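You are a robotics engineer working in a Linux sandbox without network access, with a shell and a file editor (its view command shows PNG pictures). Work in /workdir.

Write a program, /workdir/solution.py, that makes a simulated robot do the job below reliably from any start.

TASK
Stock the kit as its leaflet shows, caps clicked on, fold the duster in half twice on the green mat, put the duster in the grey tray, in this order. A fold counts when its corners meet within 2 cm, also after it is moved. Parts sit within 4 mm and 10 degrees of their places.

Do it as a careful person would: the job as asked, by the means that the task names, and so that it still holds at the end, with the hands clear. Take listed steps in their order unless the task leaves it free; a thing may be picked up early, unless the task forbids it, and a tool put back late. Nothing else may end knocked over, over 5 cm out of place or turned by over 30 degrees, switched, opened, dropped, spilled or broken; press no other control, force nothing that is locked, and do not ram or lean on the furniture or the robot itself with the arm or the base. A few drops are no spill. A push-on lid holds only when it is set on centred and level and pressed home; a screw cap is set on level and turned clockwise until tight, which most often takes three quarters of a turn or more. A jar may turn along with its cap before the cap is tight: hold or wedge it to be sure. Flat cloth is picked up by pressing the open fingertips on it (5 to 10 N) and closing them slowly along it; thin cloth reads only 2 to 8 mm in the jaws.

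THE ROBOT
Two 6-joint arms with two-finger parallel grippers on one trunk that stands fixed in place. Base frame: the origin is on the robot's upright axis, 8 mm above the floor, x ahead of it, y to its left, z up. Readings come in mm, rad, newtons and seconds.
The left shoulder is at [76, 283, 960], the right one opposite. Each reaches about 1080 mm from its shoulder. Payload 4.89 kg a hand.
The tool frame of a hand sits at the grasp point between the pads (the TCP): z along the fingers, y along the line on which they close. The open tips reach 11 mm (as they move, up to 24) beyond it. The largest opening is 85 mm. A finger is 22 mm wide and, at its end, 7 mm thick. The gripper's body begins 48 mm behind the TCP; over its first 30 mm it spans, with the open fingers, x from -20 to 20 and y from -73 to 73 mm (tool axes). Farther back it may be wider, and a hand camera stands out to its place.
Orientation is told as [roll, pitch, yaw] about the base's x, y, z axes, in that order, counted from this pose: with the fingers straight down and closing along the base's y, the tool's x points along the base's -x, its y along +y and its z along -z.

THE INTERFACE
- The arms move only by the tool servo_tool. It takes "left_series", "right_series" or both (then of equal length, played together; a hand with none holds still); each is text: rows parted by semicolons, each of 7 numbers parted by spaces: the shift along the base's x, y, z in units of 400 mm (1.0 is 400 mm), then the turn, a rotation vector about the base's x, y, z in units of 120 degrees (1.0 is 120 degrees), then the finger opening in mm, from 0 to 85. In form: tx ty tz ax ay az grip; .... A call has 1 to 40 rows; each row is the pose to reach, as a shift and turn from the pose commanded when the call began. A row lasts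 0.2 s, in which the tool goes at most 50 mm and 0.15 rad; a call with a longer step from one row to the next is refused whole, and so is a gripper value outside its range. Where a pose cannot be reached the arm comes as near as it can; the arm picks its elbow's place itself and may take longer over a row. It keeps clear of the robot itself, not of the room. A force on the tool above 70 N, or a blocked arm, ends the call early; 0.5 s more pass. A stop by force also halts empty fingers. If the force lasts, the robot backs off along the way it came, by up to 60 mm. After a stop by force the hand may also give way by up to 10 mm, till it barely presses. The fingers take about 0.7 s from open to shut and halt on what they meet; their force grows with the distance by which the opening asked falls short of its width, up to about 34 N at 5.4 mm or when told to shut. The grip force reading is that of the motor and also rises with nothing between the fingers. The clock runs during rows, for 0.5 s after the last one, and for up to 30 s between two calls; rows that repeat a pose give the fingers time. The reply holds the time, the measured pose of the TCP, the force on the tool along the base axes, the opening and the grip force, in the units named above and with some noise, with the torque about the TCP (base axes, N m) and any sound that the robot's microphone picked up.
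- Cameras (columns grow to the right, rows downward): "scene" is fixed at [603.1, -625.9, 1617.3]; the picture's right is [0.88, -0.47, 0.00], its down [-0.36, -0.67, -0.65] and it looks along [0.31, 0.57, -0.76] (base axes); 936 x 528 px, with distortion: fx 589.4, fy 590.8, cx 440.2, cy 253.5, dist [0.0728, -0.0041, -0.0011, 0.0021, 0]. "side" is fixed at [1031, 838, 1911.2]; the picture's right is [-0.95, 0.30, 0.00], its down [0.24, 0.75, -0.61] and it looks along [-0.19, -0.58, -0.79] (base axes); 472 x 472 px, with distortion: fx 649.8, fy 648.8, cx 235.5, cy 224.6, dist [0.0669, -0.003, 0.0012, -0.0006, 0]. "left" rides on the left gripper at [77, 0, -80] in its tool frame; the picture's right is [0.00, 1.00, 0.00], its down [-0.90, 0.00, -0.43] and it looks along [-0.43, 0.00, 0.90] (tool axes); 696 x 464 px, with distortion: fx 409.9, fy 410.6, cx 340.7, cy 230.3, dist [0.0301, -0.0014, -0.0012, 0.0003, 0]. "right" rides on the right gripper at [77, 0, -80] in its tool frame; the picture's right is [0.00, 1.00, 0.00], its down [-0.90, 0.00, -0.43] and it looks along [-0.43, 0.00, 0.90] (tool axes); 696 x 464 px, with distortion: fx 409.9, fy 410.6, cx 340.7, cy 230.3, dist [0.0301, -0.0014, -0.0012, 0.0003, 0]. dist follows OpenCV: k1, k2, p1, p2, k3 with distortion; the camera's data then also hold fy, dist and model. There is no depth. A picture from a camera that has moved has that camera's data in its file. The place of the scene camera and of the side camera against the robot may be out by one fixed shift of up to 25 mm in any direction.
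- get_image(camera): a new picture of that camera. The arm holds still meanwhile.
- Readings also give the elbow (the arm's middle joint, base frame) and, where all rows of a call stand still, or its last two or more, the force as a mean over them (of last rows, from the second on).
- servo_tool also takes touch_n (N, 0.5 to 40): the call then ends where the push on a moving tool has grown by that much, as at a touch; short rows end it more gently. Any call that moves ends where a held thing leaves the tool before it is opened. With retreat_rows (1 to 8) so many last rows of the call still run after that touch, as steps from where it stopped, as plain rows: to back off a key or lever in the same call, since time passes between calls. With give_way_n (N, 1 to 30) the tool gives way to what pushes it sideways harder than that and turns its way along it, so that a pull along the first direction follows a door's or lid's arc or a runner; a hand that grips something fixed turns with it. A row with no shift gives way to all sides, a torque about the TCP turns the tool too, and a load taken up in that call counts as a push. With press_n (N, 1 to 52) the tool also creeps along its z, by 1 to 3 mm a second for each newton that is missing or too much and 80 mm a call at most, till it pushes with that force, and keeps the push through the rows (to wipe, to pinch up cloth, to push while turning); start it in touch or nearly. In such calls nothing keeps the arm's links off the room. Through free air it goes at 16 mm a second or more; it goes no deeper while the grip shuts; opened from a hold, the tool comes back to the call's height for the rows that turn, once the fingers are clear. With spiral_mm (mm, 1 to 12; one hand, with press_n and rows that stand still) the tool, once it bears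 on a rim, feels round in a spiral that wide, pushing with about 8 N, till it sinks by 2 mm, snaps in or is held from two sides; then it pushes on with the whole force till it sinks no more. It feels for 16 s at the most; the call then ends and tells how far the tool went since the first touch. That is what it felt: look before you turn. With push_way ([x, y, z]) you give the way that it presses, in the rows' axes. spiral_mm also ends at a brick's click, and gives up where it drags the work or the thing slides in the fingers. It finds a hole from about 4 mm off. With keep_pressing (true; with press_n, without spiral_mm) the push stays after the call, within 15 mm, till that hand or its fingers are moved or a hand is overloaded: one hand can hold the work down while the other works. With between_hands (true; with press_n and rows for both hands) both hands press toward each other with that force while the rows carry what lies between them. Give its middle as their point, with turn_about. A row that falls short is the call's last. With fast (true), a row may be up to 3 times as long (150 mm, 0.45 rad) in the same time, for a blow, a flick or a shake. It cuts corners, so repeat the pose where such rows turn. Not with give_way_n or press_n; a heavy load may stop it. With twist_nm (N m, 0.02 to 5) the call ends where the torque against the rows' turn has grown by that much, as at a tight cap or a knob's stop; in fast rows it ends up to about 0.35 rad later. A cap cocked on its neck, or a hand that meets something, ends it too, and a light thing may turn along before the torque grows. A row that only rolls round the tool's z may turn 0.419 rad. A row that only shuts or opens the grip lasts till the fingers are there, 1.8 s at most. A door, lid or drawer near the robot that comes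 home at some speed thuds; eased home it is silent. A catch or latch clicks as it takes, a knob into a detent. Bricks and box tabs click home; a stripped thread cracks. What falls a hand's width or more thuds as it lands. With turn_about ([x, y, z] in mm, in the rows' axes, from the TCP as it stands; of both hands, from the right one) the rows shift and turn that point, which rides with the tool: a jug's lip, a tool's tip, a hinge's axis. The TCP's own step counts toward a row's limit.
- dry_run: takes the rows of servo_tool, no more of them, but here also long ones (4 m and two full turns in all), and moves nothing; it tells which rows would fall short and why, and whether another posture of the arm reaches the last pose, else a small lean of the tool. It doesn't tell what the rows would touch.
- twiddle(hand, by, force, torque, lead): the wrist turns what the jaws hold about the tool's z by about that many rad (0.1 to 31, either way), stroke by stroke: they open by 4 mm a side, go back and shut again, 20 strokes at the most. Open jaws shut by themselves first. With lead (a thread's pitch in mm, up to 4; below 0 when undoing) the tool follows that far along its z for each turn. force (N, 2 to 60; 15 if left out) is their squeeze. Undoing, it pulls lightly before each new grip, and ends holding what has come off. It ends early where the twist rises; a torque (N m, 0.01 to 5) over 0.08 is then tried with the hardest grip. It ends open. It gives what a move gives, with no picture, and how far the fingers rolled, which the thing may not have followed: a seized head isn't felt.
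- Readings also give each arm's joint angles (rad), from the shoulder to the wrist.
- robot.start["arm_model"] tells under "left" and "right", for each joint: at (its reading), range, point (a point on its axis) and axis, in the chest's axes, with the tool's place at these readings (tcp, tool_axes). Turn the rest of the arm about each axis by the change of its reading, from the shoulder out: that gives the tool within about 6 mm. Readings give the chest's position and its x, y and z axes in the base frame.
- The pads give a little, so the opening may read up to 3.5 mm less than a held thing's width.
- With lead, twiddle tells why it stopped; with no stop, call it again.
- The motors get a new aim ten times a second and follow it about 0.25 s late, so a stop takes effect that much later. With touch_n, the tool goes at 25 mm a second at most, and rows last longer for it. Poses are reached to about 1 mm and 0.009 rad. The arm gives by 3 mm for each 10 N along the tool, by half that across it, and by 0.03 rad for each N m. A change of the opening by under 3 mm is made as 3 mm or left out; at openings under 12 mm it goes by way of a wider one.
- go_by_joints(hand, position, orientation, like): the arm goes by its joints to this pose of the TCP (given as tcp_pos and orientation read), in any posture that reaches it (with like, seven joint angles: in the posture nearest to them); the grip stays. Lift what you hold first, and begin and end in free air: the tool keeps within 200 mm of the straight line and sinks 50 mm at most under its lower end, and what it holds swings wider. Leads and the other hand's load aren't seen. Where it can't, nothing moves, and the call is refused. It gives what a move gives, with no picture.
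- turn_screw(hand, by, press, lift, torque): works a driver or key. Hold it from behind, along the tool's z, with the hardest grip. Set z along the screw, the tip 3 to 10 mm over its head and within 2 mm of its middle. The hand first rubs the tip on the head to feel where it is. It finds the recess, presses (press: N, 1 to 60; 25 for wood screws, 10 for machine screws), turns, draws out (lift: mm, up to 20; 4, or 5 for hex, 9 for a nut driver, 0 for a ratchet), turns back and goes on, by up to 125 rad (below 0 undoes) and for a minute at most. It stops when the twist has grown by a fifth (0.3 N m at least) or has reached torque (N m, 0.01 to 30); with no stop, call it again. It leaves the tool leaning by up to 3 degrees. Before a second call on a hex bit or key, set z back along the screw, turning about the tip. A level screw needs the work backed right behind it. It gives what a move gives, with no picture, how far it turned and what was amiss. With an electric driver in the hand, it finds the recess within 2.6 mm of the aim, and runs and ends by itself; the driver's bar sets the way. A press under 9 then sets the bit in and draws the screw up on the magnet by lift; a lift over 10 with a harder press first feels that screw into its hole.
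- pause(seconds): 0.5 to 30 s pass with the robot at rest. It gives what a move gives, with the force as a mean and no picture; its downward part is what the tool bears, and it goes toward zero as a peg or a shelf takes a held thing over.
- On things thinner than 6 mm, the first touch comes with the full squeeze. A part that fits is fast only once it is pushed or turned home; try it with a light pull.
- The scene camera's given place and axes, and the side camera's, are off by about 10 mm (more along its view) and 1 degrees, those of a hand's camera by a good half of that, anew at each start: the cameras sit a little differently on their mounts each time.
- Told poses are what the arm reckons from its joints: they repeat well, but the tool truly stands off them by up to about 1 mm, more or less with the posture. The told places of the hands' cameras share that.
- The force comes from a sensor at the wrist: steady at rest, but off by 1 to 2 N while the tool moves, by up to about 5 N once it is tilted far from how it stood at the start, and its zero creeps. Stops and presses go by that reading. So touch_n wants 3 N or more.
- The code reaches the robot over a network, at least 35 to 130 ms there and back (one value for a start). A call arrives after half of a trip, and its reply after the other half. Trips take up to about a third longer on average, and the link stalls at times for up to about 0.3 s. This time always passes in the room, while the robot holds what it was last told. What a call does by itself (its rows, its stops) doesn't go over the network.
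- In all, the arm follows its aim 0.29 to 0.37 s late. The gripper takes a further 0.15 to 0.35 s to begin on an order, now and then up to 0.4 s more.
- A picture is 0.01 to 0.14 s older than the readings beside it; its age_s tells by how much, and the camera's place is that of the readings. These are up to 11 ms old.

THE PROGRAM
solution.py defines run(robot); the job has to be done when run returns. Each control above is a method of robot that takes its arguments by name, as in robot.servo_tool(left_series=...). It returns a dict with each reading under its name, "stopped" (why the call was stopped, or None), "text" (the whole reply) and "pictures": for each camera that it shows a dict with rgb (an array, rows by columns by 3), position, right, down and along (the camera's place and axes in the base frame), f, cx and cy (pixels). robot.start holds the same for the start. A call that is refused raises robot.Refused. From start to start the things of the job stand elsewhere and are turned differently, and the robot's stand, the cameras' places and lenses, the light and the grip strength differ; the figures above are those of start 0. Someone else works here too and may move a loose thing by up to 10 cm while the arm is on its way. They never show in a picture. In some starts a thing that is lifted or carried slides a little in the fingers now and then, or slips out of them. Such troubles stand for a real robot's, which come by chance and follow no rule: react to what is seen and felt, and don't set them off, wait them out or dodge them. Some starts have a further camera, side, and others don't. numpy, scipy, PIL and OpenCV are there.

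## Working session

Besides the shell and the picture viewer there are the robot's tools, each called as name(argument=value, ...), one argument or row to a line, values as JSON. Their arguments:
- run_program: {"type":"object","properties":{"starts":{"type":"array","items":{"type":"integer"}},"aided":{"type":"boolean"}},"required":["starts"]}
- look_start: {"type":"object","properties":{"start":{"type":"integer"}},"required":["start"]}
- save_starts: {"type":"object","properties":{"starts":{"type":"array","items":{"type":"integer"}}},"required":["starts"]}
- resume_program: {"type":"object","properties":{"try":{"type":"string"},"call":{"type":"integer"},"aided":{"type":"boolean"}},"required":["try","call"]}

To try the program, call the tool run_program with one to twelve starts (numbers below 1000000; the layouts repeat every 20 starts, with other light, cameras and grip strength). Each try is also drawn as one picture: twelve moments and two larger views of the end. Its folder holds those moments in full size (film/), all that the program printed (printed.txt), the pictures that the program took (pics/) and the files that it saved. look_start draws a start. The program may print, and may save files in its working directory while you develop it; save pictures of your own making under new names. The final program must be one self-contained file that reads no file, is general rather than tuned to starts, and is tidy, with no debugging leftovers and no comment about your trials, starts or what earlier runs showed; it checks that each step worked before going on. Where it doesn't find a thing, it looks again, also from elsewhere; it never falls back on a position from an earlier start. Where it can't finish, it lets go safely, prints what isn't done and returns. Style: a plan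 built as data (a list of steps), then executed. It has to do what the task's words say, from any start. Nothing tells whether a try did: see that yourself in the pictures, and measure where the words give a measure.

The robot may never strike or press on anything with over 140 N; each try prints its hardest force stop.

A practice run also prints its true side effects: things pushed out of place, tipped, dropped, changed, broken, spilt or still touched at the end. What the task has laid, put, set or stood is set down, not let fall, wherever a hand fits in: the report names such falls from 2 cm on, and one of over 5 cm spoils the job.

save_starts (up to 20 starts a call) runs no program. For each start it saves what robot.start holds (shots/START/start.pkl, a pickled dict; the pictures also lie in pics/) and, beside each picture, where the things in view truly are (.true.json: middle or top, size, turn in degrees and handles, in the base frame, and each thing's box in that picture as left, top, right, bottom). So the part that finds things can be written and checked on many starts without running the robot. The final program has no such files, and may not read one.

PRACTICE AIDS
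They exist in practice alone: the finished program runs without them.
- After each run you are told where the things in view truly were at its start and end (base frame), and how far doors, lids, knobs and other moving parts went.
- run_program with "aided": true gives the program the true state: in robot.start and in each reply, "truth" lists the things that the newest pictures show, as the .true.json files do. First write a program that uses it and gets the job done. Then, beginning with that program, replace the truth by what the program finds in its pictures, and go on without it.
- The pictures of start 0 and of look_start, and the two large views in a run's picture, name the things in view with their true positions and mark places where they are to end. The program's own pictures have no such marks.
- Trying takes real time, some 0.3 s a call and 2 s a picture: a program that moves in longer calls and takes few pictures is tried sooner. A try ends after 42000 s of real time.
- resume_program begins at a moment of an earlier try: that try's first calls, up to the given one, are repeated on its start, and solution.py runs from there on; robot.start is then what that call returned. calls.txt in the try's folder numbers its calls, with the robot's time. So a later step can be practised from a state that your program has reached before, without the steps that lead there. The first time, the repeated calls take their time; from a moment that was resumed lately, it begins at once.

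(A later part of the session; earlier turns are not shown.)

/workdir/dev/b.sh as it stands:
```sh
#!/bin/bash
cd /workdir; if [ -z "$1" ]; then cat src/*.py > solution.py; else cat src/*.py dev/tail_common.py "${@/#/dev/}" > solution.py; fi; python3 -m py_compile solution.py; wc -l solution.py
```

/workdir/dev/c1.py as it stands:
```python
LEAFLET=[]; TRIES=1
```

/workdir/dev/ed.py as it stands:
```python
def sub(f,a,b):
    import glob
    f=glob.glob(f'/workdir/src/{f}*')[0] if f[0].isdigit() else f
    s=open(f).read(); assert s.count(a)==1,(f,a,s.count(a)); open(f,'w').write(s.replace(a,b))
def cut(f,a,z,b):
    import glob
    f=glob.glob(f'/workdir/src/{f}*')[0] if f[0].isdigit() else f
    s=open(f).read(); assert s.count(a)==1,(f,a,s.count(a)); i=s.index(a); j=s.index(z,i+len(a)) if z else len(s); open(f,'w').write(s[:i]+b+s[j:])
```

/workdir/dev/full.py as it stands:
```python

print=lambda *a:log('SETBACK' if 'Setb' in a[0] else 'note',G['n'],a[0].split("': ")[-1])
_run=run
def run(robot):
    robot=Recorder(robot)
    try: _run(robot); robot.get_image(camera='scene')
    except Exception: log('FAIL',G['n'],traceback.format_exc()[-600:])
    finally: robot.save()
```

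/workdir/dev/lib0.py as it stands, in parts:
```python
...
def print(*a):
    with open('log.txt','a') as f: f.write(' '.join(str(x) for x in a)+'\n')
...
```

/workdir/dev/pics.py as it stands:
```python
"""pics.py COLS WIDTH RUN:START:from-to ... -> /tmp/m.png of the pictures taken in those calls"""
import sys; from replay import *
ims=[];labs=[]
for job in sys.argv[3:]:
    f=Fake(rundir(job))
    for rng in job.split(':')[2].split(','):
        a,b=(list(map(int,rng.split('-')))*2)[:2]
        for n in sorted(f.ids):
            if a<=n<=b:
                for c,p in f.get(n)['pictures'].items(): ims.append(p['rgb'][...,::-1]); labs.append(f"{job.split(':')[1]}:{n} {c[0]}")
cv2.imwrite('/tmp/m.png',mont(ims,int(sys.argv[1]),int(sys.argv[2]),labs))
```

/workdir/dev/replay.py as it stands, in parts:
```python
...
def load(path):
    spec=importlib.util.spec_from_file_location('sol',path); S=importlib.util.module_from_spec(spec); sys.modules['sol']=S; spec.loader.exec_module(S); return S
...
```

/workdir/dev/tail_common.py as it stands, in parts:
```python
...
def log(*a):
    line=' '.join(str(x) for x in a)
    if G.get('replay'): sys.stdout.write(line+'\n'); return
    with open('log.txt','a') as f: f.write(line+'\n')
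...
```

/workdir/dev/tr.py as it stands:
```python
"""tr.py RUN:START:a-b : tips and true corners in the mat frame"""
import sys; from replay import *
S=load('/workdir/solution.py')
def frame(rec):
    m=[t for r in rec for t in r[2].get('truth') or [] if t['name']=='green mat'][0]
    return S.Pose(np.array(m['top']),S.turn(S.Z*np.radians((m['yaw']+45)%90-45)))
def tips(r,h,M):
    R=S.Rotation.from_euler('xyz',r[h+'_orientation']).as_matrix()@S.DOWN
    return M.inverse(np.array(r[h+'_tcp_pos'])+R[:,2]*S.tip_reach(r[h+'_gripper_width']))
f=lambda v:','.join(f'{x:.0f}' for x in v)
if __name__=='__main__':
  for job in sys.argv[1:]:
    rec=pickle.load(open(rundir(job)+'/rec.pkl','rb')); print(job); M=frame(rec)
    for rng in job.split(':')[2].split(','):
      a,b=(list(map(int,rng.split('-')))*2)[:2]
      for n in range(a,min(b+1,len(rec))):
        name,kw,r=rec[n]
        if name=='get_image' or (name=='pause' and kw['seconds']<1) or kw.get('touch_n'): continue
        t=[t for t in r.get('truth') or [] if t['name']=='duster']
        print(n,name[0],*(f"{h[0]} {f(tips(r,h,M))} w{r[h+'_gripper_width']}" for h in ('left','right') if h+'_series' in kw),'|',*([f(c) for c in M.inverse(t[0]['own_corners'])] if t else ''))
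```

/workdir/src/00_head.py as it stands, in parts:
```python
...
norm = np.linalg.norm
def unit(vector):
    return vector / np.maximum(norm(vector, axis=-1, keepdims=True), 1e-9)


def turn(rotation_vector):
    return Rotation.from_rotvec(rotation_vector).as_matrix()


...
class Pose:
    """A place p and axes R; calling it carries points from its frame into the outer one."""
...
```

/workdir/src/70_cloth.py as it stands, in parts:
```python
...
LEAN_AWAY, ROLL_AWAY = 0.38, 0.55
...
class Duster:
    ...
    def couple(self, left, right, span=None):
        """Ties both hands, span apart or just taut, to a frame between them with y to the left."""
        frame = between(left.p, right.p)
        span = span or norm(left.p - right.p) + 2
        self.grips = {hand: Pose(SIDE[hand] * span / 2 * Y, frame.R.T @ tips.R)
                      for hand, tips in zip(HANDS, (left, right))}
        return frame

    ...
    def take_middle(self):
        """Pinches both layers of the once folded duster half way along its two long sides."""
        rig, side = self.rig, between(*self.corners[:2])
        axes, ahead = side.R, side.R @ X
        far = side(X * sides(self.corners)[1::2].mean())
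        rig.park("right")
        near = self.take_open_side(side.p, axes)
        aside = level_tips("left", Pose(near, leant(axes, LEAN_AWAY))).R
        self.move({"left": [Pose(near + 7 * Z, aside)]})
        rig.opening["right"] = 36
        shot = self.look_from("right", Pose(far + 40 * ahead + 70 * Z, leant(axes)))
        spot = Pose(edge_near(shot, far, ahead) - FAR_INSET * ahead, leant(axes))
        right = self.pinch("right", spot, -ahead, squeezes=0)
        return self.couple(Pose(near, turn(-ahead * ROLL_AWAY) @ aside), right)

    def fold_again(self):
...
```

```bash
cd /workdir/dev; cat > ten.py <<'E'
import sys,glob; from tr import *
for run in sys.argv[1:]:
  for d in sorted(glob.glob(f'/workdir/runs/{run}_*')):
    try: rec=pickle.load(open(d+'/rec.pkl','rb')); M=frame(rec)
    except Exception: continue
    out=[]
    for n,(name,kw,r) in enumerate(rec):
        if name=='pause' and kw['seconds']==1:
            l,rt=(M(tips(r,h,M)) for h in S.HANDS); u=S.unit(l-rt)
            C=np.array([t for t in r['truth'] if t['name']=='duster'][0]['own_corners'])
            out.append(f"span {S.norm(l-rt):.0f} T {-np.dot(r['left_ft_force'],u):.1f} {np.dot(r['right_ft_force'],u):.1f} w {r['left_gripper_width']} {r['right_gripper_width']} off {f((C[[0,1]]-C[[3,2]])@-u)}")
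    al=[l.split(' all ')[1].split()[0]+'/'+l.split(' top ')[1].split()[0] for l in open(d+'/log.txt') if l.startswith('insp')]
    print(d.split('/')[-1],' | '.join(out[1:]),al[-2:])
E
python3 ten.py 065 064 062 061 060 059 058 057 056 055 2>&1 | head -90
```

```text
065_start1016 span 149 T 0.5 0.7 w 1.9 4.9 off 17,4 ['28/26', '25/36']
065_start1020 span 149 T -0.7 0.3 w 2.4 3.6 off -5,-4 ['13/19', '8/18']
065_start1021 span 154 T 1.3 0.6 w 1.9 3.1 off -4,-3 ['15/18', '10/19']
065_start1022 span 151 T -0.7 0.6 w 2.3 3.1 off -0,-5 ['13/20', '10/20']
065_start1023 span 151 T 0.5 0.4 w 2.3 3.2 off -6,-5 ['12/18', '11/25']
065_start1030 span 152 T -0.5 -0.1 w 2.1 3.6 off 3,-2 ['13/18', '9/18']
065_start1033 span 155 T 1.0 0.7 w 2.3 4.6 off -4,-6 ['11/17', '11/28']
065_start1035 span 149 T -0.4 0.8 w 2.3 3.6 off -2,-5 ['13/20', '11/18']
065_start1039 span 152 T -1.8 -0.1 w 2.4 3.3 off -4,-3 ['12/18', '7/18']
065_start1046 span 153 T -0.7 0.5 w 1.9 5.2 off -3,-4 ['14/16', '7/15']
065_start1048 span 151 T -0.3 1.0 w 2.6 3.3 off 2,-2 ['11/18', '8/20']
065_start1056 span 149 T -1.7 -0.5 w 2.9 3.6 off 0,-2 ['11/19', '8/17']
064_start1008  []
064_start1011  []
064_start1016  []
064_start1018  []
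062_start115 span 151 T 1.4 1.0 w 1.6 2.0 off -7,-3 ['13/26', '7/31']
062_start15 span 153 T 0.6 0.7 w 2.4 1.9 off -1,-3 ['8/21', '10/22']
062_start301 span 151 T 0.9 0.2 w 2.3 4.0 off -3,-3 ['13/20', '14/18']
060_start1 span 150 T 0.6 0.3 w 2.0 3.2 off -5,-0 ['12/19', '8/18']
060_start10 span 153 T -0.9 0.6 w 2.4 3.6 off -5,-4 ['12/16', '8/16']
060_start115 span 152 T 0.9 0.3 w 1.6 2.4 off 6,-2 ['11/25', '19/27']
060_start15  ['474/18', '340/16']
060_start21 span 152 T -0.1 0.1 w 2.1 3.1 off -4,-4 ['13/17', '9/18']
060_start35 span 151 T 0.1 0.0 w 2.5 3.1 off -1,-5 ['13/19', '9/20']
059_start115  ['335/31', '335/31']
059_start15  ['337/26', '337/26']
059_start200 span 150 T -0.4 -0.5 w 2.3 3.2 off -3,-2 ['12/18', '9/17']
059_start201 span 149 T 1.2 -0.1 w 2.4 3.2 off -4,-1 ['12/18', '8/18']
059_start202 span 155 T -0.2 1.2 w 2.0 3.2 off -5,-5 ['13/17', '10/16']
059_start203 span 152 T 0.5 0.6 w 2.9 3.5 off 4,-1 ['15/20', '9/23']
058_start115  []
058_start15  []
058_start200  ['339/12']
058_start201  ['475/24', '340/11']
058_start202  ['340/10']
058_start203  ['339/11']
057_start10 span 154 T -0.8 0.8 w 2.7 3.3 off -3,-6 ['14/20', '8/20']
057_start110 span 152 T 1.2 0.2 w 2.4 4.5 off -3,-2 ['14/17', '10/17']
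057_start115 span 140 T 0.8 0.5 w 2.8 2.0 off -1,4 ['17/26', '16/29']
057_start13 span 155 T 1.7 0.2 w 2.1 4.9 off -5,-4 ['13/16', '11/18']
057_start15  ['471/18', '338/16']
057_start53 span 154 T 1.6 0.7 w 2.4 3.1 off 4,-2 ['13/18', '10/17']
056_start10 span 152 T -0.5 0.8 w 2.7 2.1 off 9,-8 ['29/23', '34/32']
056_start112 span 153 T 2.4 -0.1 w 2.0 3.3 off -5,-4 ['13/18', '9/17']
056_start15  ['339/14']
056_start40 span 154 T 0.4 0.4 w 2.0 4.3 off -5,-9 ['13/18', '11/19']
056_start41 span 150 T 1.3 -0.3 w 2.9 3.2 off 2,-2 ['12/20', '6/19']
056_start43 span 150 T -0.5 -0.1 w 2.3 3.1 off -6,-5 ['13/17', '10/20']
056_start47 span 151 T -1.0 -0.1 w 2.8 3.2 off 2,-4 ['14/21', '8/18']
056_start48 span 151 T 0.9 -0.1 w 2.8 3.6 off -4,-5 ['15/20', '8/19']
056_start49 span 153 T 0.7 0.0 w 2.8 3.6 off -3,-1 ['12/20', '7/19']
056_start52 span 151 T -2.1 -0.3 w 2.4 3.6 off 2,-3 ['14/20', '8/21']
056_start53 span 150 T 0.8 0.4 w 2.0 4.1 off -1,-13 ['54/22', '51/25']
056_start55 span 150 T 1.5 -0.1 w 2.9 3.3 off -2,-3 ['14/17', '7/19']
055_start40  ['339/13']
055_start41  ['339/10']
055_start43  ['348/15']
055_start46 span 151 T 0.1 -0.0 w 2.9 3.1 off -2,-6 ['13/19', '8/17']
055_start52  ['340/12']
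055_start58 span 152 T -1.3 0.6 w 2.0 3.2 off -4,-2 ['12/18', '10/18']
```

```bash
cd /workdir/dev; python3 - <<'E'
from ed import *
sub('70','''        return self.couple(Pose(near, turn(-ahead * ROLL_AWAY) @ aside), right)
''','''        left = Pose(near, turn(-ahead * ROLL_AWAY) @ aside)
        return self.couple(left, right, span=norm(near - right.p) + 7)
''')
E
./b.sh c_common.py full.py c1.py
```

```text
1756 solution.py
```

run_program(
  starts=[1016,1100,1101,1102,1103,1105,1107,1109,1110,1113,1115,1119],
  aided=true,
)

```text
start 1016: the program ran to its end; ended at 262 s after 131 calls; force stops 0; side effects: none; picture: runs/071_start1016/film.png
truly, at the start (base frame, mm): contact cleaner bottle middle [683.0, 311.0, 771.0], turned -150.0 degrees; screen cleaner bottle middle [835.0, 400.0, 771.0], turned 3.0 degrees; swab tube middle [979.0, 285.0, 771.0], turned 10.0 degrees; soft brush middle [781.0, 259.0, 789.0], turned -94.0 degrees; brass brush middle [840.0, 255.0, 789.0], turned -94.0 degrees; contact pen middle [900.0, 251.0, 786.0], turned -94.0 degrees; bottle cap middle [718.0, 427.0, 740.0], turned -1.0 degrees; bottle cap middle [713.0, 383.0, 740.0], turned 153.0 degrees; bottle cap middle [619.0, 307.0, 740.0], turned -80.0 degrees; pen cap middle [809.0, 332.0, 740.0], turned -10.0 degrees; duster middle [706.0, -277.0, 733.0], its own corners [[535.0, -119.0, 733.0], [540.0, -446.0, 732.0], [875.0, -428.0, 732.0], [868.0, -127.0, 732.0]], 97% lying open; green mat top [707.0, -277.0, 731.0], turned -99.0 degrees; grey tray top [700.0, 89.0, 735.0], turned -99.0 degrees; small microphone middle [677.0, 513.0, 746.0], turned -102.0 degrees; brush holder middle [840.0, 255.0, 745.0], turned -94.0 degrees; small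 microphone middle [788.0, 496.0, 746.0], turned -97.0 degrees
truly, at the end (base frame, mm): contact cleaner bottle middle [683.0, 311.0, 771.0], turned -150.0 degrees; screen cleaner bottle middle [835.0, 400.0, 771.0], turned 3.0 degrees; swab tube middle [979.0, 285.0, 771.0], turned 10.0 degrees; soft brush middle [781.0, 259.0, 789.0], turned -94.0 degrees; brass brush middle [840.0, 255.0, 789.0], turned -94.0 degrees; contact pen middle [900.0, 251.0, 786.0], turned -94.0 degrees; bottle cap middle [718.0, 427.0, 740.0], turned -1.0 degrees; bottle cap middle [713.0, 383.0, 740.0], turned 153.0 degrees; bottle cap middle [619.0, 307.0, 740.0], turned -80.0 degrees; pen cap middle [809.0, 332.0, 740.0], turned -10.0 degrees; duster middle [692.0, 87.0, 738.0], its own corners [[613.0, 13.0, 736.0], [608.0, 10.0, 740.0], [614.0, 5.0, 738.0], [618.0, 6.0, 737.0]], 26% lying open; green mat top [707.0, -277.0, 731.0], turned -99.0 degrees; grey tray top [700.0, 89.0, 735.0], turned -99.0 degrees; spare battery pack middle [681.0, 634.0, 774.0], turned -99.0 degrees; small microphone middle [677.0, 513.0, 746.0], turned -102.0 degrees; spare battery pack middle [733.0, 626.0, 774.0], turned -99.0 degrees

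start 1100: the program ran to its end; ended at 265 s after 131 calls; force stops 0; side effects: none; picture: runs/071_start1100/film.png
truly, at the start (base frame, mm): contact cleaner bottle middle [766.0, 437.0, 780.0], turned -110.0 degrees; screen cleaner bottle middle [599.0, 447.0, 780.0], turned 166.0 degrees; swab tube middle [533.0, 360.0, 780.0], turned -170.0 degrees; soft brush middle [786.0, 356.0, 798.0], turned -92.0 degrees; brass brush middle [846.0, 354.0, 798.0], turned -92.0 degrees; contact pen middle [906.0, 352.0, 795.0], turned -92.0 degrees; bottle cap middle [528.0, 241.0, 749.0], turned 13.0 degrees; bottle cap middle [571.0, 516.0, 749.0], turned 161.0 degrees; bottle cap middle [637.0, 372.0, 749.0], turned 155.0 degrees; pen cap middle [583.0, 360.0, 749.0], turned -120.0 degrees; duster middle [753.0, -199.0, 743.0], its own corners [[556.0, -75.0, 742.0], [620.0, -396.0, 742.0], [946.0, -318.0, 742.0], [885.0, -23.0, 742.0]], 97% lying open; green mat top [753.0, -199.0, 741.0], turned -89.0 degrees; grey tray top [680.0, 159.0, 744.0], turned -89.0 degrees; small microphone middle [581.0, 573.0, 755.0], turned -92.0 degrees; cleaning kit middle [713.0, 160.0, 760.0], turned -89.0 degrees; small microphone middle [693.0, 575.0, 755.0], turned -87.0 degrees
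truly, at the end (base frame, mm): contact cleaner bottle middle [766.0, 437.0, 780.0], turned -110.0 degrees; screen cleaner bottle middle [599.0, 447.0, 780.0], turned 166.0 degrees; swab tube middle [533.0, 360.0, 780.0], turned -170.0 degrees; soft brush middle [786.0, 356.0, 798.0], turned -92.0 degrees; brass brush middle [846.0, 354.0, 798.0], turned -92.0 degrees; contact pen middle [906.0, 352.0, 795.0], turned -92.0 degrees; bottle cap middle [528.0, 241.0, 749.0], turned 13.0 degrees; bottle cap middle [571.0, 516.0, 749.0], turned 161.0 degrees; bottle cap middle [637.0, 372.0, 749.0], turned 155.0 degrees; pen cap middle [583.0, 360.0, 749.0], turned -120.0 degrees; duster middle [674.0, 151.0, 748.0], its own corners [[608.0, 65.0, 745.0], [601.0, 64.0, 750.0], [605.0, 63.0, 748.0], [610.0, 64.0, 747.0]], 26% lying open; green mat top [753.0, -199.0, 741.0], turned -89.0 degrees; grey tray top [680.0, 159.0, 744.0], turned -89.0 degrees; spare battery pack middle [563.0, 692.0, 783.0], turned -89.0 degrees; small microphone middle [581.0, 573.0, 755.0], turned -92.0 degrees; spare battery pack middle [615.0, 693.0, 783.0], turned -89.0 degrees

start 1101: the program ran to its end; ended at 258 s after 131 calls; force stops 0; side effects: none; picture: runs/071_start1101/film.png
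truly, at the start (base frame, mm): contact cleaner bottle middle [485.0, 470.0, 782.0], turned 19.0 degrees; screen cleaner bottle middle [426.0, 365.0, 782.0], turned 105.0 degrees; swab tube middle [719.0, 436.0, 782.0], turned 166.0 degrees; soft brush middle [657.0, 338.0, 800.0], turned -74.0 degrees; brass brush middle [715.0, 355.0, 800.0], turned -74.0 degrees; contact pen middle [773.0, 372.0, 797.0], turned -74.0 degrees; bottle cap middle [758.0, 480.0, 751.0], turned -77.0 degrees; bottle cap middle [663.0, 447.0, 751.0], turned 92.0 degrees; bottle cap middle [477.0, 319.0, 751.0], turned 87.0 degrees; pen cap middle [581.0, 407.0, 751.0], turned 158.0 degrees; duster middle [745.0, -162.0, 745.0], its own corners [[536.0, -59.0, 744.0], [633.0, -371.0, 744.0], [950.0, -260.0, 744.0], [858.0, 28.0, 744.0]], 96% lying open; green mat top [731.0, -179.0, 743.0], turned -83.0 degrees; grey tray top [621.0, 170.0, 746.0], turned -83.0 degrees; small microphone middle [590.0, 585.0, 757.0], turned -81.0 degrees; brush holder middle [715.0, 355.0, 756.0], turned -74.0 degrees; small microphone middle [701.0, 599.0, 757.0], turned -79.0 degrees
truly, at the end (base frame, mm): contact cleaner bottle middle [485.0, 470.0, 782.0], turned 19.0 degrees; screen cleaner bottle middle [426.0, 365.0, 782.0], turned 105.0 degrees; swab tube middle [719.0, 436.0, 782.0], turned 166.0 degrees; soft brush middle [657.0, 338.0, 800.0], turned -74.0 degrees; brass brush middle [715.0, 355.0, 800.0], turned -74.0 degrees; contact pen middle [773.0, 372.0, 797.0], turned -74.0 degrees; bottle cap middle [758.0, 480.0, 751.0], turned -77.0 degrees; bottle cap middle [663.0, 447.0, 751.0], turned 92.0 degrees; bottle cap middle [477.0, 319.0, 751.0], turned 87.0 degrees; pen cap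 middle [581.0, 407.0, 751.0], turned 158.0 degrees; duster middle [614.0, 151.0, 750.0], its own corners [[553.0, 62.0, 747.0], [546.0, 56.0, 751.0], [552.0, 56.0, 749.0], [559.0, 58.0, 748.0]], 26% lying open; green mat top [731.0, -179.0, 743.0], turned -83.0 degrees; grey tray top [621.0, 170.0, 746.0], turned -83.0 degrees; small microphone middle [479.0, 570.0, 757.0], turned -86.0 degrees; spare battery pack middle [448.0, 687.0, 785.0], turned -83.0 degrees; spare battery pack middle [500.0, 694.0, 785.0], turned -83.0 degrees

start 1102: the program ran to its end; ended at 268 s after 131 calls; force stops 0; side effects: none; picture: runs/071_start1102/film.png
truly, at the start (base frame, mm): contact cleaner bottle middle [813.0, 485.0, 779.0], turned -166.0 degrees; screen cleaner bottle middle [927.0, 416.0, 779.0], turned 39.0 degrees; swab tube middle [887.0, 474.0, 779.0], turned 114.0 degrees; soft brush middle [786.0, 331.0, 797.0], turned -92.0 degrees; brass brush middle [846.0, 329.0, 797.0], turned -92.0 degrees; contact pen middle [906.0, 327.0, 794.0], turned -92.0 degrees; bottle cap middle [672.0, 409.0, 748.0], turned -81.0 degrees; bottle cap middle [752.0, 422.0, 748.0], turned -167.0 degrees; bottle cap middle [617.0, 511.0, 748.0], turned 50.0 degrees; pen cap middle [598.0, 316.0, 748.0], turned -172.0 degrees; duster middle [728.0, -177.0, 741.0], its own corners [[548.0, -30.0, 741.0], [573.0, -356.0, 740.0], [906.0, -318.0, 741.0], [881.0, -18.0, 740.0]], 96% lying open; green mat top [728.0, -202.0, 740.0], turned -94.0 degrees; grey tray top [687.0, 162.0, 743.0], turned -94.0 degrees; small microphone middle [624.0, 582.0, 754.0], turned -97.0 degrees; small microphone middle [736.0, 574.0, 754.0], turned -92.0 degrees; brush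 holder middle [846.0, 329.0, 753.0], turned -92.0 degrees
truly, at the end (base frame, mm): contact cleaner bottle middle [813.0, 485.0, 779.0], turned -166.0 degrees; screen cleaner bottle middle [927.0, 416.0, 779.0], turned 39.0 degrees; swab tube middle [887.0, 474.0, 779.0], turned 114.0 degrees; soft brush middle [786.0, 331.0, 797.0], turned -92.0 degrees; brass brush middle [846.0, 329.0, 797.0], turned -92.0 degrees; contact pen middle [906.0, 327.0, 794.0], turned -92.0 degrees; bottle cap middle [672.0, 409.0, 748.0], turned -81.0 degrees; bottle cap middle [752.0, 422.0, 748.0], turned -167.0 degrees; bottle cap middle [617.0, 511.0, 748.0], turned 50.0 degrees; pen cap middle [598.0, 316.0, 748.0], turned -172.0 degrees; duster middle [679.0, 154.0, 747.0], its own corners [[607.0, 72.0, 744.0], [603.0, 67.0, 748.0], [607.0, 67.0, 747.0], [613.0, 67.0, 745.0]], 26% lying open; green mat top [728.0, -202.0, 740.0], turned -94.0 degrees; grey tray top [687.0, 162.0, 743.0], turned -94.0 degrees; small microphone middle [624.0, 582.0, 754.0], turned -97.0 degrees; spare battery pack middle [616.0, 702.0, 782.0], turned -94.0 degrees; spare battery pack middle [668.0, 699.0, 782.0], turned -94.0 degrees

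start 1103: the program ran to its end; ended at 260 s after 131 calls; force stops 0; side effects: none; picture: runs/071_start1103/film.png
truly, at the start (base frame, mm): contact cleaner bottle middle [672.0, 282.0, 777.0], turned -55.0 degrees; screen cleaner bottle middle [850.0, 323.0, 777.0], turned 23.0 degrees; swab tube middle [835.0, 204.0, 777.0], turned -166.0 degrees; soft brush middle [767.0, 159.0, 795.0], turned -101.0 degrees; brass brush middle [826.0, 148.0, 795.0], turned -101.0 degrees; contact pen middle [885.0, 137.0, 792.0], turned -101.0 degrees; bottle cap middle [530.0, 245.0, 746.0], turned -75.0 degrees; bottle cap middle [705.0, 203.0, 746.0], turned -37.0 degrees; bottle cap middle [718.0, 327.0, 746.0], turned 9.0 degrees; pen cap middle [578.0, 196.0, 746.0], turned 5.0 degrees; duster middle [636.0, -323.0, 739.0], its own corners [[477.0, -153.0, 739.0], [458.0, -480.0, 738.0], [793.0, -486.0, 739.0], [808.0, -185.0, 738.0]], 96% lying open; green mat top [628.0, -344.0, 738.0], turned -102.0 degrees; grey tray top [636.0, 22.0, 741.0], turned -102.0 degrees; cleaning kit middle [668.0, 16.0, 757.0], turned -102.0 degrees; small microphone middle [632.0, 447.0, 752.0], turned -105.0 degrees; brush holder middle [826.0, 148.0, 751.0], turned -101.0 degrees
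truly, at the end (base frame, mm): contact cleaner bottle middle [672.0, 282.0, 777.0], turned -55.0 degrees; screen cleaner bottle middle [850.0, 323.0, 777.0], turned 23.0 degrees; swab tube middle [835.0, 204.0, 777.0], turned -166.0 degrees; soft brush middle [767.0, 159.0, 795.0], turned -101.0 degrees; brass brush middle [826.0, 148.0, 795.0], turned -101.0 degrees; contact pen middle [885.0, 137.0, 792.0], turned -101.0 degrees; bottle cap middle [530.0, 245.0, 746.0], turned -75.0 degrees; bottle cap middle [705.0, 203.0, 746.0], turned -37.0 degrees; bottle cap middle [718.0, 327.0, 746.0], turned 9.0 degrees; pen cap middle [578.0, 196.0, 746.0], turned 5.0 degrees; duster middle [626.0, 15.0, 745.0], its own corners [[544.0, -56.0, 742.0], [536.0, -59.0, 746.0], [541.0, -60.0, 745.0], [546.0, -59.0, 743.0]], 26% lying open; green mat top [628.0, -344.0, 738.0], turned -102.0 degrees; grey tray top [636.0, 22.0, 741.0], turned -102.0 degrees; spare battery pack middle [640.0, 567.0, 780.0], turned -102.0 degrees; spare battery pack middle [691.0, 557.0, 780.0], turned -102.0 degrees; small microphone middle [632.0, 447.0, 752.0], turned -105.0 degrees

start 1105: the program ran to its end; ended at 321 s after 173 calls; force stops 0; side effects: none; picture: runs/071_start1105/film.png
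truly, at the start (base frame, mm): contact cleaner bottle middle [393.0, 719.0, 772.0], turned 56.0 degrees; screen cleaner bottle middle [656.0, 662.0, 772.0], turned -172.0 degrees; swab tube middle [569.0, 651.0, 772.0], turned 145.0 degrees; soft brush middle [552.0, 573.0, 790.0], turned -75.0 degrees; brass brush middle [610.0, 588.0, 790.0], turned -75.0 degrees; contact pen middle [668.0, 604.0, 787.0], turned -75.0 degrees; bottle cap middle [373.0, 446.0, 741.0], turned 172.0 degrees; bottle cap middle [611.0, 733.0, 741.0], turned 28.0 degrees; bottle cap middle [478.0, 615.0, 741.0], turned -98.0 degrees; pen cap middle [445.0, 561.0, 741.0], turned 56.0 degrees; duster middle [699.0, 55.0, 735.0], its own corners [[478.0, 130.0, 734.0], [616.0, -167.0, 734.0], [915.0, -14.0, 734.0], [786.0, 258.0, 734.0]], 97% lying open; green mat top [690.0, 63.0, 733.0], turned -76.0 degrees; grey tray top [542.0, 397.0, 736.0], turned -76.0 degrees; brush holder middle [610.0, 588.0, 746.0], turned -75.0 degrees; cleaning kit middle [574.0, 405.0, 752.0], turned -76.0 degrees; small microphone middle [357.0, 779.0, 747.0], turned -79.0 degrees
truly, at the end (base frame, mm): contact cleaner bottle middle [393.0, 719.0, 772.0], turned 56.0 degrees; screen cleaner bottle middle [656.0, 662.0, 772.0], turned -172.0 degrees; swab tube middle [569.0, 651.0, 772.0], turned 145.0 degrees; soft brush middle [552.0, 573.0, 790.0], turned -75.0 degrees; brass brush middle [610.0, 588.0, 790.0], turned -75.0 degrees; contact pen middle [668.0, 604.0, 787.0], turned -75.0 degrees; bottle cap middle [373.0, 446.0, 741.0], turned 172.0 degrees; bottle cap middle [611.0, 733.0, 741.0], turned 28.0 degrees; bottle cap middle [478.0, 615.0, 741.0], turned -98.0 degrees; pen cap middle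 [445.0, 561.0, 741.0], turned 56.0 degrees; duster middle [531.0, 392.0, 743.0], its own corners [[495.0, 291.0, 737.0], [491.0, 290.0, 740.0], [482.0, 291.0, 737.0], [443.0, 330.0, 737.0]], 25% lying open; green mat top [690.0, 63.0, 733.0], turned -76.0 degrees; grey tray top [542.0, 397.0, 736.0], turned -76.0 degrees; brush holder middle [610.0, 588.0, 746.0], turned -75.0 degrees; cleaning kit middle [574.0, 405.0, 752.0], turned -76.0 degrees; small microphone middle [357.0, 779.0, 747.0], turned -79.0 degrees

start 1107: the program ran to its end; ended at 264 s after 131 calls; force stops 0; side effects: none; picture: runs/071_start1107/film.png
truly, at the start (base frame, mm): contact cleaner bottle middle [684.0, 343.0, 770.0], turned -180.0 degrees; screen cleaner bottle middle [878.0, 428.0, 770.0], turned -48.0 degrees; swab tube middle [793.0, 368.0, 770.0], turned 138.0 degrees; soft brush middle [706.0, 282.0, 788.0], turned -99.0 degrees; brass brush middle [765.0, 272.0, 788.0], turned -99.0 degrees; contact pen middle [824.0, 263.0, 785.0], turned -99.0 degrees; bottle cap middle [630.0, 353.0, 739.0], turned 55.0 degrees; bottle cap middle [723.0, 391.0, 739.0], turned -125.0 degrees; bottle cap middle [550.0, 418.0, 739.0], turned -56.0 degrees; pen cap middle [858.0, 322.0, 739.0], turned -59.0 degrees; duster middle [606.0, -241.0, 732.0], its own corners [[437.0, -81.0, 732.0], [438.0, -408.0, 731.0], [773.0, -395.0, 731.0], [770.0, -93.0, 731.0]], 97% lying open; green mat top [604.0, -227.0, 730.0], turned -99.0 degrees; grey tray top [598.0, 138.0, 734.0], turned -99.0 degrees; small microphone middle [687.0, 545.0, 745.0], turned -97.0 degrees; small microphone middle [577.0, 563.0, 745.0], turned -102.0 degrees; cleaning kit middle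 [630.0, 133.0, 750.0], turned -99.0 degrees
truly, at the end (base frame, mm): contact cleaner bottle middle [684.0, 343.0, 770.0], turned -180.0 degrees; screen cleaner bottle middle [878.0, 428.0, 770.0], turned -48.0 degrees; swab tube middle [793.0, 368.0, 770.0], turned 138.0 degrees; soft brush middle [706.0, 282.0, 788.0], turned -99.0 degrees; brass brush middle [765.0, 272.0, 788.0], turned -99.0 degrees; contact pen middle [824.0, 263.0, 785.0], turned -99.0 degrees; bottle cap middle [630.0, 353.0, 739.0], turned 55.0 degrees; bottle cap middle [723.0, 391.0, 739.0], turned -125.0 degrees; bottle cap middle [550.0, 418.0, 739.0], turned -56.0 degrees; pen cap middle [858.0, 322.0, 739.0], turned -59.0 degrees; duster middle [588.0, 130.0, 737.0], its own corners [[507.0, 57.0, 735.0], [502.0, 54.0, 739.0], [506.0, 54.0, 738.0], [511.0, 55.0, 736.0]], 26% lying open; green mat top [604.0, -227.0, 730.0], turned -99.0 degrees; grey tray top [598.0, 138.0, 734.0], turned -99.0 degrees; small microphone middle [577.0, 563.0, 745.0], turned -102.0 degrees; spare battery pack middle [581.0, 683.0, 773.0], turned -99.0 degrees; spare battery pack middle [633.0, 675.0, 773.0], turned -99.0 degrees

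start 1109: the program ran to its end; ended at 271 s after 131 calls; force stops 0; side effects: none; picture: runs/071_start1109/film.png
truly, at the start (base frame, mm): contact cleaner bottle middle [551.0, 515.0, 785.0], turned -86.0 degrees; screen cleaner bottle middle [500.0, 499.0, 785.0], turned 10.0 degrees; swab tube middle [519.0, 392.0, 785.0], turned -78.0 degrees; soft brush middle [656.0, 417.0, 803.0], turned -82.0 degrees; brass brush middle [716.0, 425.0, 803.0], turned -82.0 degrees; contact pen middle [775.0, 434.0, 800.0], turned -82.0 degrees; bottle cap middle [563.0, 398.0, 754.0], turned 105.0 degrees; bottle cap middle [408.0, 427.0, 754.0], turned -106.0 degrees; bottle cap middle [701.0, 535.0, 754.0], turned 58.0 degrees; pen cap middle [391.0, 488.0, 754.0], turned 22.0 degrees; duster middle [684.0, -113.0, 747.0], its own corners [[473.0, -15.0, 747.0], [578.0, -325.0, 746.0], [891.0, -205.0, 746.0], [792.0, 80.0, 746.0]], 96% lying open; green mat top [690.0, -104.0, 745.0], turned -83.0 degrees; grey tray top [583.0, 246.0, 749.0], turned -83.0 degrees; brush holder middle [716.0, 425.0, 759.0], turned -82.0 degrees; small microphone middle [556.0, 661.0, 760.0], turned -81.0 degrees; small microphone middle [445.0, 648.0, 760.0], turned -86.0 degrees
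truly, at the end (base frame, mm): contact cleaner bottle middle [551.0, 515.0, 785.0], turned -86.0 degrees; screen cleaner bottle middle [500.0, 499.0, 785.0], turned 10.0 degrees; swab tube middle [519.0, 392.0, 785.0], turned -78.0 degrees; soft brush middle [656.0, 417.0, 803.0], turned -82.0 degrees; brass brush middle [716.0, 425.0, 803.0], turned -82.0 degrees; contact pen middle [775.0, 434.0, 800.0], turned -82.0 degrees; bottle cap middle [563.0, 398.0, 754.0], turned 105.0 degrees; bottle cap middle [408.0, 427.0, 754.0], turned -106.0 degrees; bottle cap middle [701.0, 535.0, 754.0], turned 58.0 degrees; pen cap middle [391.0, 488.0, 754.0], turned 22.0 degrees; duster middle [575.0, 235.0, 752.0], its own corners [[515.0, 142.0, 750.0], [513.0, 139.0, 755.0], [518.0, 140.0, 753.0], [521.0, 141.0, 751.0]], 26% lying open; green mat top [690.0, -104.0, 745.0], turned -83.0 degrees; grey tray top [583.0, 246.0, 749.0], turned -83.0 degrees; small microphone middle [445.0, 648.0, 760.0], turned -86.0 degrees; small microphone middle [556.0, 661.0, 760.0], turned -81.0 degrees; spare battery pack middle [416.0, 765.0, 788.0], turned -83.0 degrees

start 1110: the program ran to its end; ended at 292 s after 142 calls; force stops 0; side effects: none; picture: runs/071_start1110/film.png
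truly, at the start (base frame, mm): contact cleaner bottle middle [713.0, 219.0, 767.0], turned 66.0 degrees; screen cleaner bottle middle [917.0, 216.0, 767.0], turned -80.0 degrees; swab tube middle [872.0, 149.0, 767.0], turned -129.0 degrees; soft brush middle [765.0, 110.0, 785.0], turned -106.0 degrees; brass brush middle [823.0, 93.0, 785.0], turned -106.0 degrees; contact pen middle [880.0, 76.0, 782.0], turned -106.0 degrees; bottle cap middle [650.0, 214.0, 736.0], turned 172.0 degrees; bottle cap middle [638.0, 115.0, 736.0], turned -44.0 degrees; bottle cap middle [586.0, 118.0, 736.0], turned -67.0 degrees; pen cap middle [565.0, -3.0, 736.0], turned 73.0 degrees; duster middle [700.0, -451.0, 730.0], its own corners [[545.0, -277.0, 729.0], [518.0, -603.0, 729.0], [853.0, -618.0, 729.0], [876.0, -317.0, 729.0]], 96% lying open; green mat top [695.0, -442.0, 728.0], turned -102.0 degrees; grey tray top [708.0, -77.0, 731.0], turned -102.0 degrees; small microphone middle [708.0, 348.0, 742.0], turned -105.0 degrees; small microphone middle [818.0, 324.0, 742.0], turned -100.0 degrees; spare battery pack middle [719.0, 468.0, 770.0], turned -102.0 degrees
truly, at the end (base frame, mm): contact cleaner bottle middle [713.0, 219.0, 767.0], turned 66.0 degrees; screen cleaner bottle middle [917.0, 216.0, 767.0], turned -80.0 degrees; swab tube middle [872.0, 149.0, 767.0], turned -129.0 degrees; soft brush middle [765.0, 110.0, 785.0], turned -106.0 degrees; brass brush middle [823.0, 93.0, 785.0], turned -106.0 degrees; contact pen middle [880.0, 76.0, 782.0], turned -106.0 degrees; bottle cap middle [650.0, 214.0, 736.0], turned 172.0 degrees; bottle cap middle [638.0, 115.0, 736.0], turned -44.0 degrees; bottle cap middle [586.0, 118.0, 736.0], turned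 -67.0 degrees; pen cap middle [565.0, -3.0, 736.0], turned 73.0 degrees; duster middle [698.0, -83.0, 735.0], its own corners [[613.0, -153.0, 732.0], [608.0, -153.0, 735.0], [612.0, -157.0, 735.0], [620.0, -156.0, 734.0]], 26% lying open; green mat top [695.0, -442.0, 728.0], turned -102.0 degrees; grey tray top [708.0, -77.0, 731.0], turned -102.0 degrees; spare battery pack middle [719.0, 468.0, 770.0], turned -102.0 degrees; spare battery pack middle [769.0, 457.0, 770.0], turned -102.0 degrees

start 1113: the program ran to its end; ended at 260 s after 131 calls; force stops 0; side effects: none; picture: runs/071_start1113/film.png
truly, at the start (base frame, mm): contact cleaner bottle middle [743.0, 351.0, 776.0], turned 115.0 degrees; screen cleaner bottle middle [592.0, 304.0, 776.0], turned -23.0 degrees; swab tube middle [883.0, 256.0, 776.0], turned -154.0 degrees; soft brush middle [730.0, 189.0, 794.0], turned -97.0 degrees; brass brush middle [790.0, 182.0, 794.0], turned -97.0 degrees; contact pen middle [849.0, 174.0, 791.0], turned -97.0 degrees; bottle cap middle [699.0, 265.0, 745.0], turned 20.0 degrees; bottle cap middle [566.0, 374.0, 745.0], turned 105.0 degrees; bottle cap middle [575.0, 222.0, 745.0], turned -23.0 degrees; pen cap middle [801.0, 246.0, 745.0], turned -173.0 degrees; duster middle [630.0, -329.0, 739.0], its own corners [[462.0, -168.0, 738.0], [461.0, -495.0, 738.0], [796.0, -483.0, 738.0], [795.0, -182.0, 738.0]], 97% lying open; green mat top [631.0, -329.0, 737.0], turned -100.0 degrees; grey tray top [631.0, 37.0, 740.0], turned -100.0 degrees; small microphone middle [617.0, 462.0, 751.0], turned -103.0 degrees; brush holder middle [790.0, 182.0, 750.0], turned -97.0 degrees; small microphone middle [727.0, 442.0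, 751.0], turned -98.0 degrees
truly, at the end (base frame, mm): contact cleaner bottle middle [743.0, 351.0, 776.0], turned 115.0 degrees; screen cleaner bottle middle [592.0, 304.0, 776.0], turned -23.0 degrees; swab tube middle [883.0, 256.0, 776.0], turned -154.0 degrees; soft brush middle [730.0, 189.0, 794.0], turned -97.0 degrees; brass brush middle [790.0, 182.0, 794.0], turned -97.0 degrees; contact pen middle [849.0, 174.0, 791.0], turned -97.0 degrees; bottle cap middle [699.0, 265.0, 745.0], turned 20.0 degrees; bottle cap middle [566.0, 374.0, 745.0], turned 105.0 degrees; bottle cap middle [575.0, 222.0, 745.0], turned -23.0 degrees; pen cap middle [801.0, 246.0, 745.0], turned -173.0 degrees; duster middle [620.0, 27.0, 744.0], its own corners [[534.0, -44.0, 741.0], [533.0, -48.0, 746.0], [539.0, -49.0, 745.0], [539.0, -45.0, 743.0]], 26% lying open; green mat top [631.0, -329.0, 737.0], turned -100.0 degrees; grey tray top [631.0, 37.0, 740.0], turned -100.0 degrees; spare battery pack middle [623.0, 582.0, 779.0], turned -100.0 degrees; spare battery pack middle [674.0, 573.0, 779.0], turned -100.0 degrees; small microphone middle [617.0, 462.0, 751.0], turned -103.0 degrees

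start 1115: the program ran to its end; ended at 267 s after 131 calls; force stops 0; side effects: none; picture: runs/071_start1115/film.png
truly, at the start (base frame, mm): contact cleaner bottle middle [490.0, 381.0, 774.0], turned -4.0 degrees; screen cleaner bottle middle [425.0, 295.0, 774.0], turned -52.0 degrees; swab tube middle [569.0, 342.0, 774.0], turned 67.0 degrees; soft brush middle [637.0, 391.0, 792.0], turned -89.0 degrees; brass brush middle [697.0, 393.0, 792.0], turned -89.0 degrees; contact pen middle [757.0, 394.0, 789.0], turned -89.0 degrees; bottle cap middle [474.0, 474.0, 743.0], turned 113.0 degrees; bottle cap middle [541.0, 519.0, 743.0], turned 151.0 degrees; bottle cap middle [615.0, 524.0, 743.0], turned -122.0 degrees; pen cap middle [829.0, 468.0, 743.0], turned -83.0 degrees; duster middle [737.0, -159.0, 736.0], its own corners [[529.0, -56.0, 736.0], [625.0, -369.0, 735.0], [942.0, -257.0, 736.0], [850.0, 30.0, 735.0]], 96% lying open; green mat top [726.0, -176.0, 735.0], turned -82.0 degrees; grey tray top [610.0, 171.0, 738.0], turned -82.0 degrees; small microphone middle [573.0, 585.0, 749.0], turned -80.0 degrees; brush holder middle [697.0, 393.0, 748.0], turned -89.0 degrees; small microphone middle [684.0, 601.0, 749.0], turned -78.0 degrees
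truly, at the end (base frame, mm): contact cleaner bottle middle [490.0, 381.0, 774.0], turned -4.0 degrees; screen cleaner bottle middle [425.0, 295.0, 774.0], turned -52.0 degrees; swab tube middle [569.0, 342.0, 774.0], turned 67.0 degrees; soft brush middle [637.0, 391.0, 792.0], turned -89.0 degrees; brass brush middle [697.0, 393.0, 792.0], turned -89.0 degrees; contact pen middle [757.0, 394.0, 789.0], turned -89.0 degrees; bottle cap middle [474.0, 474.0, 743.0], turned 113.0 degrees; bottle cap middle [541.0, 519.0, 743.0], turned 151.0 degrees; bottle cap middle [615.0, 524.0, 743.0], turned -122.0 degrees; pen cap middle [829.0, 468.0, 743.0], turned -83.0 degrees; duster middle [604.0, 161.0, 741.0], its own corners [[547.0, 66.0, 739.0], [544.0, 63.0, 743.0], [548.0, 63.0, 742.0], [550.0, 66.0, 740.0]], 26% lying open; green mat top [726.0, -176.0, 735.0], turned -82.0 degrees; grey tray top [610.0, 171.0, 738.0], turned -82.0 degrees; small microphone middle [462.0, 569.0, 749.0], turned -85.0 degrees; spare battery pack middle [430.0, 686.0, 777.0], turned -82.0 degrees; spare battery pack middle [481.0, 693.0, 777.0], turned -82.0 degrees

start 1119: the program ran to its end; ended at 266 s after 131 calls; force stops 0; side effects: none; picture: runs/071_start1119/film.png
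truly, at the start (base frame, mm): contact cleaner bottle middle [603.0, 378.0, 765.0], turned 43.0 degrees; screen cleaner bottle middle [701.0, 461.0, 765.0], turned -32.0 degrees; swab tube middle [706.0, 403.0, 765.0], turned 141.0 degrees; soft brush middle [778.0, 328.0, 783.0], turned -91.0 degrees; brass brush middle [838.0, 327.0, 783.0], turned -91.0 degrees; contact pen middle [898.0, 326.0, 780.0], turned -91.0 degrees; bottle cap middle [943.0, 434.0, 734.0], turned -127.0 degrees; bottle cap middle [875.0, 463.0, 734.0], turned -176.0 degrees; bottle cap middle [626.0, 313.0, 734.0], turned 112.0 degrees; pen cap middle [610.0, 488.0, 734.0], turned 98.0 degrees; duster middle [835.0, -197.0, 728.0], its own corners [[630.0, -85.0, 727.0], [715.0, -402.0, 727.0], [1035.0, -303.0, 727.0], [955.0, -12.0, 727.0]], 97% lying open; green mat top [834.0, -206.0, 726.0], turned -84.0 degrees; grey tray top [733.0, 145.0, 729.0], turned -84.0 degrees; small microphone middle [602.0, 549.0, 740.0], turned -87.0 degrees
truly, at the end (base frame, mm): contact cleaner bottle middle [603.0, 378.0, 765.0], turned 43.0 degrees; screen cleaner bottle middle [701.0, 461.0, 765.0], turned -32.0 degrees; swab tube middle [706.0, 403.0, 765.0], turned 141.0 degrees; soft brush middle [778.0, 328.0, 783.0], turned -91.0 degrees; brass brush middle [838.0, 327.0, 783.0], turned -91.0 degrees; contact pen middle [898.0, 326.0, 780.0], turned -91.0 degrees; bottle cap middle [943.0, 434.0, 734.0], turned -127.0 degrees; bottle cap middle [875.0, 463.0, 734.0], turned -176.0 degrees; bottle cap middle [626.0, 313.0, 734.0], turned 112.0 degrees; pen cap middle [610.0, 488.0, 734.0], turned 98.0 degrees; duster middle [726.0, 137.0, 733.0], its own corners [[669.0, 43.0, 730.0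], [664.0, 40.0, 735.0], [668.0, 41.0, 733.0], [672.0, 42.0, 732.0]], 26% lying open; green mat top [834.0, -206.0, 726.0], turned -84.0 degrees; grey tray top [733.0, 145.0, 729.0], turned -84.0 degrees; spare battery pack middle [575.0, 667.0, 768.0], turned -84.0 degrees; small microphone middle [602.0, 549.0, 740.0], turned -87.0 degrees; spare battery pack middle [626.0, 672.0, 768.0], turned -84.0 degrees
```

```bash
cd /workdir/dev; python3 ten.py 071; grep -H -E "SETBACK|FAIL" ../runs/071*/log.txt
```

```text
071_start1016 span 155 T 2.3 3.0 w 2.7 3.2 off -4,-4 ['12/17', '11/18']
071_start1100 span 154 T 1.4 1.3 w 2.8 4.8 off 5,-3 ['15/17', '9/16']
071_start1101 span 153 T 0.8 1.8 w 2.9 3.1 off -6,-2 ['14/17', '13/23']
071_start1102 span 156 T 2.6 1.8 w 2.5 3.6 off -3,-2 ['14/19', '10/21']
071_start1103 span 154 T -0.7 1.6 w 2.9 3.2 off -0,-4 ['13/19', '10/22']
071_start1105 span 158 T -1.7 0.5 w 2.6 1.9 off 4,-0 ['40/26', '39/28']
071_start1107 span 155 T 1.4 0.6 w 2.7 3.2 off -5,-4 ['11/18', '10/19']
071_start1109 span 157 T 0.9 2.0 w 2.9 3.5 off -4,-3 ['12/19', '9/18']
071_start1110 span 158 T 3.2 3.4 w 2.0 4.3 off -4,-3 ['12/15', '12/16']
071_start1113 span 160 T 0.9 0.7 w 2.3 3.1 off -5,-7 ['13/17', '8/17']
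071_start1115 span 156 T 0.6 2.1 w 2.8 3.7 off 1,-2 ['12/20', '7/17']
071_start1119 span 155 T 3.3 3.6 w 2.0 3.1 off 2,-3 ['12/19', '9/18']
```

```bash
cd /workdir/dev; cut -c1-170 ../runs/071_start1105/log.txt | sed -n 3,30p; python3 tr.py 071:1105:56-102; rm -f /tmp/m.png; python3 pics.py 4 500 071:1105:56-112
```

```text
find 31 [-2.1 -0.4 -0.5] 412 330 own [[-188,115,1],[-123,-206,1],[203,-127,1],[141,167,1]] f1 334 336 all 460 top 23 open 0.97 sides [326,332,299,328] err [[1,-1],[0,1],[
note c0,0
note c6,3
 pinch 40 left 2.9 [-25. 143.   0.]
 pinch 46 right 2.9 [  39. -164.    0.]
insp 57 own [[-184,211,2],[-204,-129,2],[-196,-131,1],[-190,198,1]] f1 14 8 all 343 top 13 open 0.51 sides [338,168,333,154] err [[2,0],[0,2],[-1,-3],[-1,2]]
note p 6.75
note p 17.25
 pinch 71 left 2.9 [-204.   43.    0.]
  wad 81 right 6.1
 pinch 81 right 6.1 [-52.  33.   0.]
insp 93 own [[-145,31,1],[-128,0,1],[-131,4,1],[-150,34,1]] f1 6 4 all 40 top 26 open 0.27 sides [173,157,166,161] err [[1,2],[2,1],[-2,-1],[3,4]]
note N [-18,36] =40= [[13,-32],[11,-28],[-5,4]]
note N [-39,56] =72= [[38,-61],[23,-48],[-1,-5]]
note N [0,0] =42= [[-10,-10],[-10,-12],[-22,28]]
  track 114 None [0.96 1.   1.   1.   1.   1.  ] [-0.38  0.22  0.55] -0.2  
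note c13,15
 pinch 121 left 3.5 [-141.  165.    0.]
note c5,4
 pinch 128 right 4.8 [ -5. 159.   0.]
insp 138 own [[-133,267,4],[-142,261,8],[-139,255,5],[-159,288,4]] f1 34 7 all 39 top 28 open 0.26 sides [174,166,167,149] err [[2,4],[2,-1],[3,1],[3,10]]
note N [-17,35] =39= [[-9,-5],[-7,-11],[-24,24]]
note N [-21,43] =54= [[8,-24],[-1,-22],[-22,21]]
note N [-22,12] =55= [[-16,9],[-21,12],[-33,44]]
note N [-36,21] =63= [[-35,22],[-36,22],[-38,51]]
note N [-8,4] =65= [[-4,0],[-12,4],[-37,54]]
note 172 The job is done.
071:1105:56-102
58 s r -372,-540,315 w85.1 | -184,213,2 -207,-127,2 -199,-130,1 -190,200,1
59 s l -154,41,60 w35.5 | -184,213,2 -207,-127,2 -199,-130,1 -190,200,1
62 s l -155,46,19 w35.5 | -184,213,2 -207,-127,2 -199,-130,1 -190,200,1
64 s l -141,45,2 w35.5 | -185,208,2 -206,-122,2 -199,-130,1 -190,200,1
65 s l -142,45,25 w35.5 | -185,208,3 -206,-122,3 -199,-130,1 -190,200,1
66 s l -164,42,60 w35.5 | -185,208,3 -206,-122,3 -199,-130,1 -190,200,1
69 s l -206,45,15 w35.5 | -185,208,3 -206,-122,3 -199,-130,1 -190,200,1
71 s l -205,45,1 w2.9 | -196,196,2 -209,-117,2 -202,-124,1 -201,186,1
72 s l -200,45,37 w2.6 | -201,189,2 -214,-110,2 -207,-118,1 -205,178,1
75 s l -205,44,7 w2.6 | -201,189,2 -214,-110,2 -207,-118,1 -205,178,1
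76 s r 6,28,69 w35.8 | -201,189,2 -214,-110,2 -207,-118,1 -205,178,1
79 s r -53,34,15 w35.8 | -201,190,2 -214,-110,2 -207,-118,1 -205,178,1
81 s r -52,34,2 w6.1 | -196,191,2 -204,-113,3 -204,-117,1 -205,178,1
82 s l -156,-58,167 w2.6 r 1,-60,165 w1.9 | -157,-40,29 -128,-81,8 -129,-70,8 -162,-45,33
83 p | -158,-42,29 -129,-78,8 -128,-72,8 -162,-47,33
84 s l -155,164,12 w2.6 r 5,163,12 w1.9 | -146,29,1 -130,-3,1 -133,1,1 -152,33,1
85 s l -155,165,12 w2.6 r 5,163,12 w1.9 | -146,29,1 -130,-3,1 -133,1,1 -152,33,1
86 s l -205,171,164 w25.6 r 54,169,164 w25.9 | -147,32,1 -130,2,1 -133,5,1 -152,36,1
87 s l -105,528,302 w25.6 | -147,32,1 -130,2,1 -133,5,1 -152,36,1
88 s r -121,98,276 w85.1 | -147,32,1 -130,2,1 -133,5,1 -152,36,1
91 s r 1,88,278 w85.1 | -147,32,1 -130,2,1 -133,5,1 -152,36,1
94 s r -69,8,70 w14.1 | -147,32,1 -130,2,1 -133,5,1 -152,36,1
97 s r -122,72,17 w14.1 | -147,32,1 -130,2,1 -133,5,1 -152,36,1
99 s r -104,42,4 w14.1 | -147,32,1 -102,-26,1 -120,-12,1 -147,27,2
100 s r -103,41,43 w14.1 | -147,32,1 -103,-25,1 -119,-14,1 -147,27,2
101 s r -70,8,69 w14.1 | -147,32,1 -103,-25,1 -119,-14,1 -147,27,2
```

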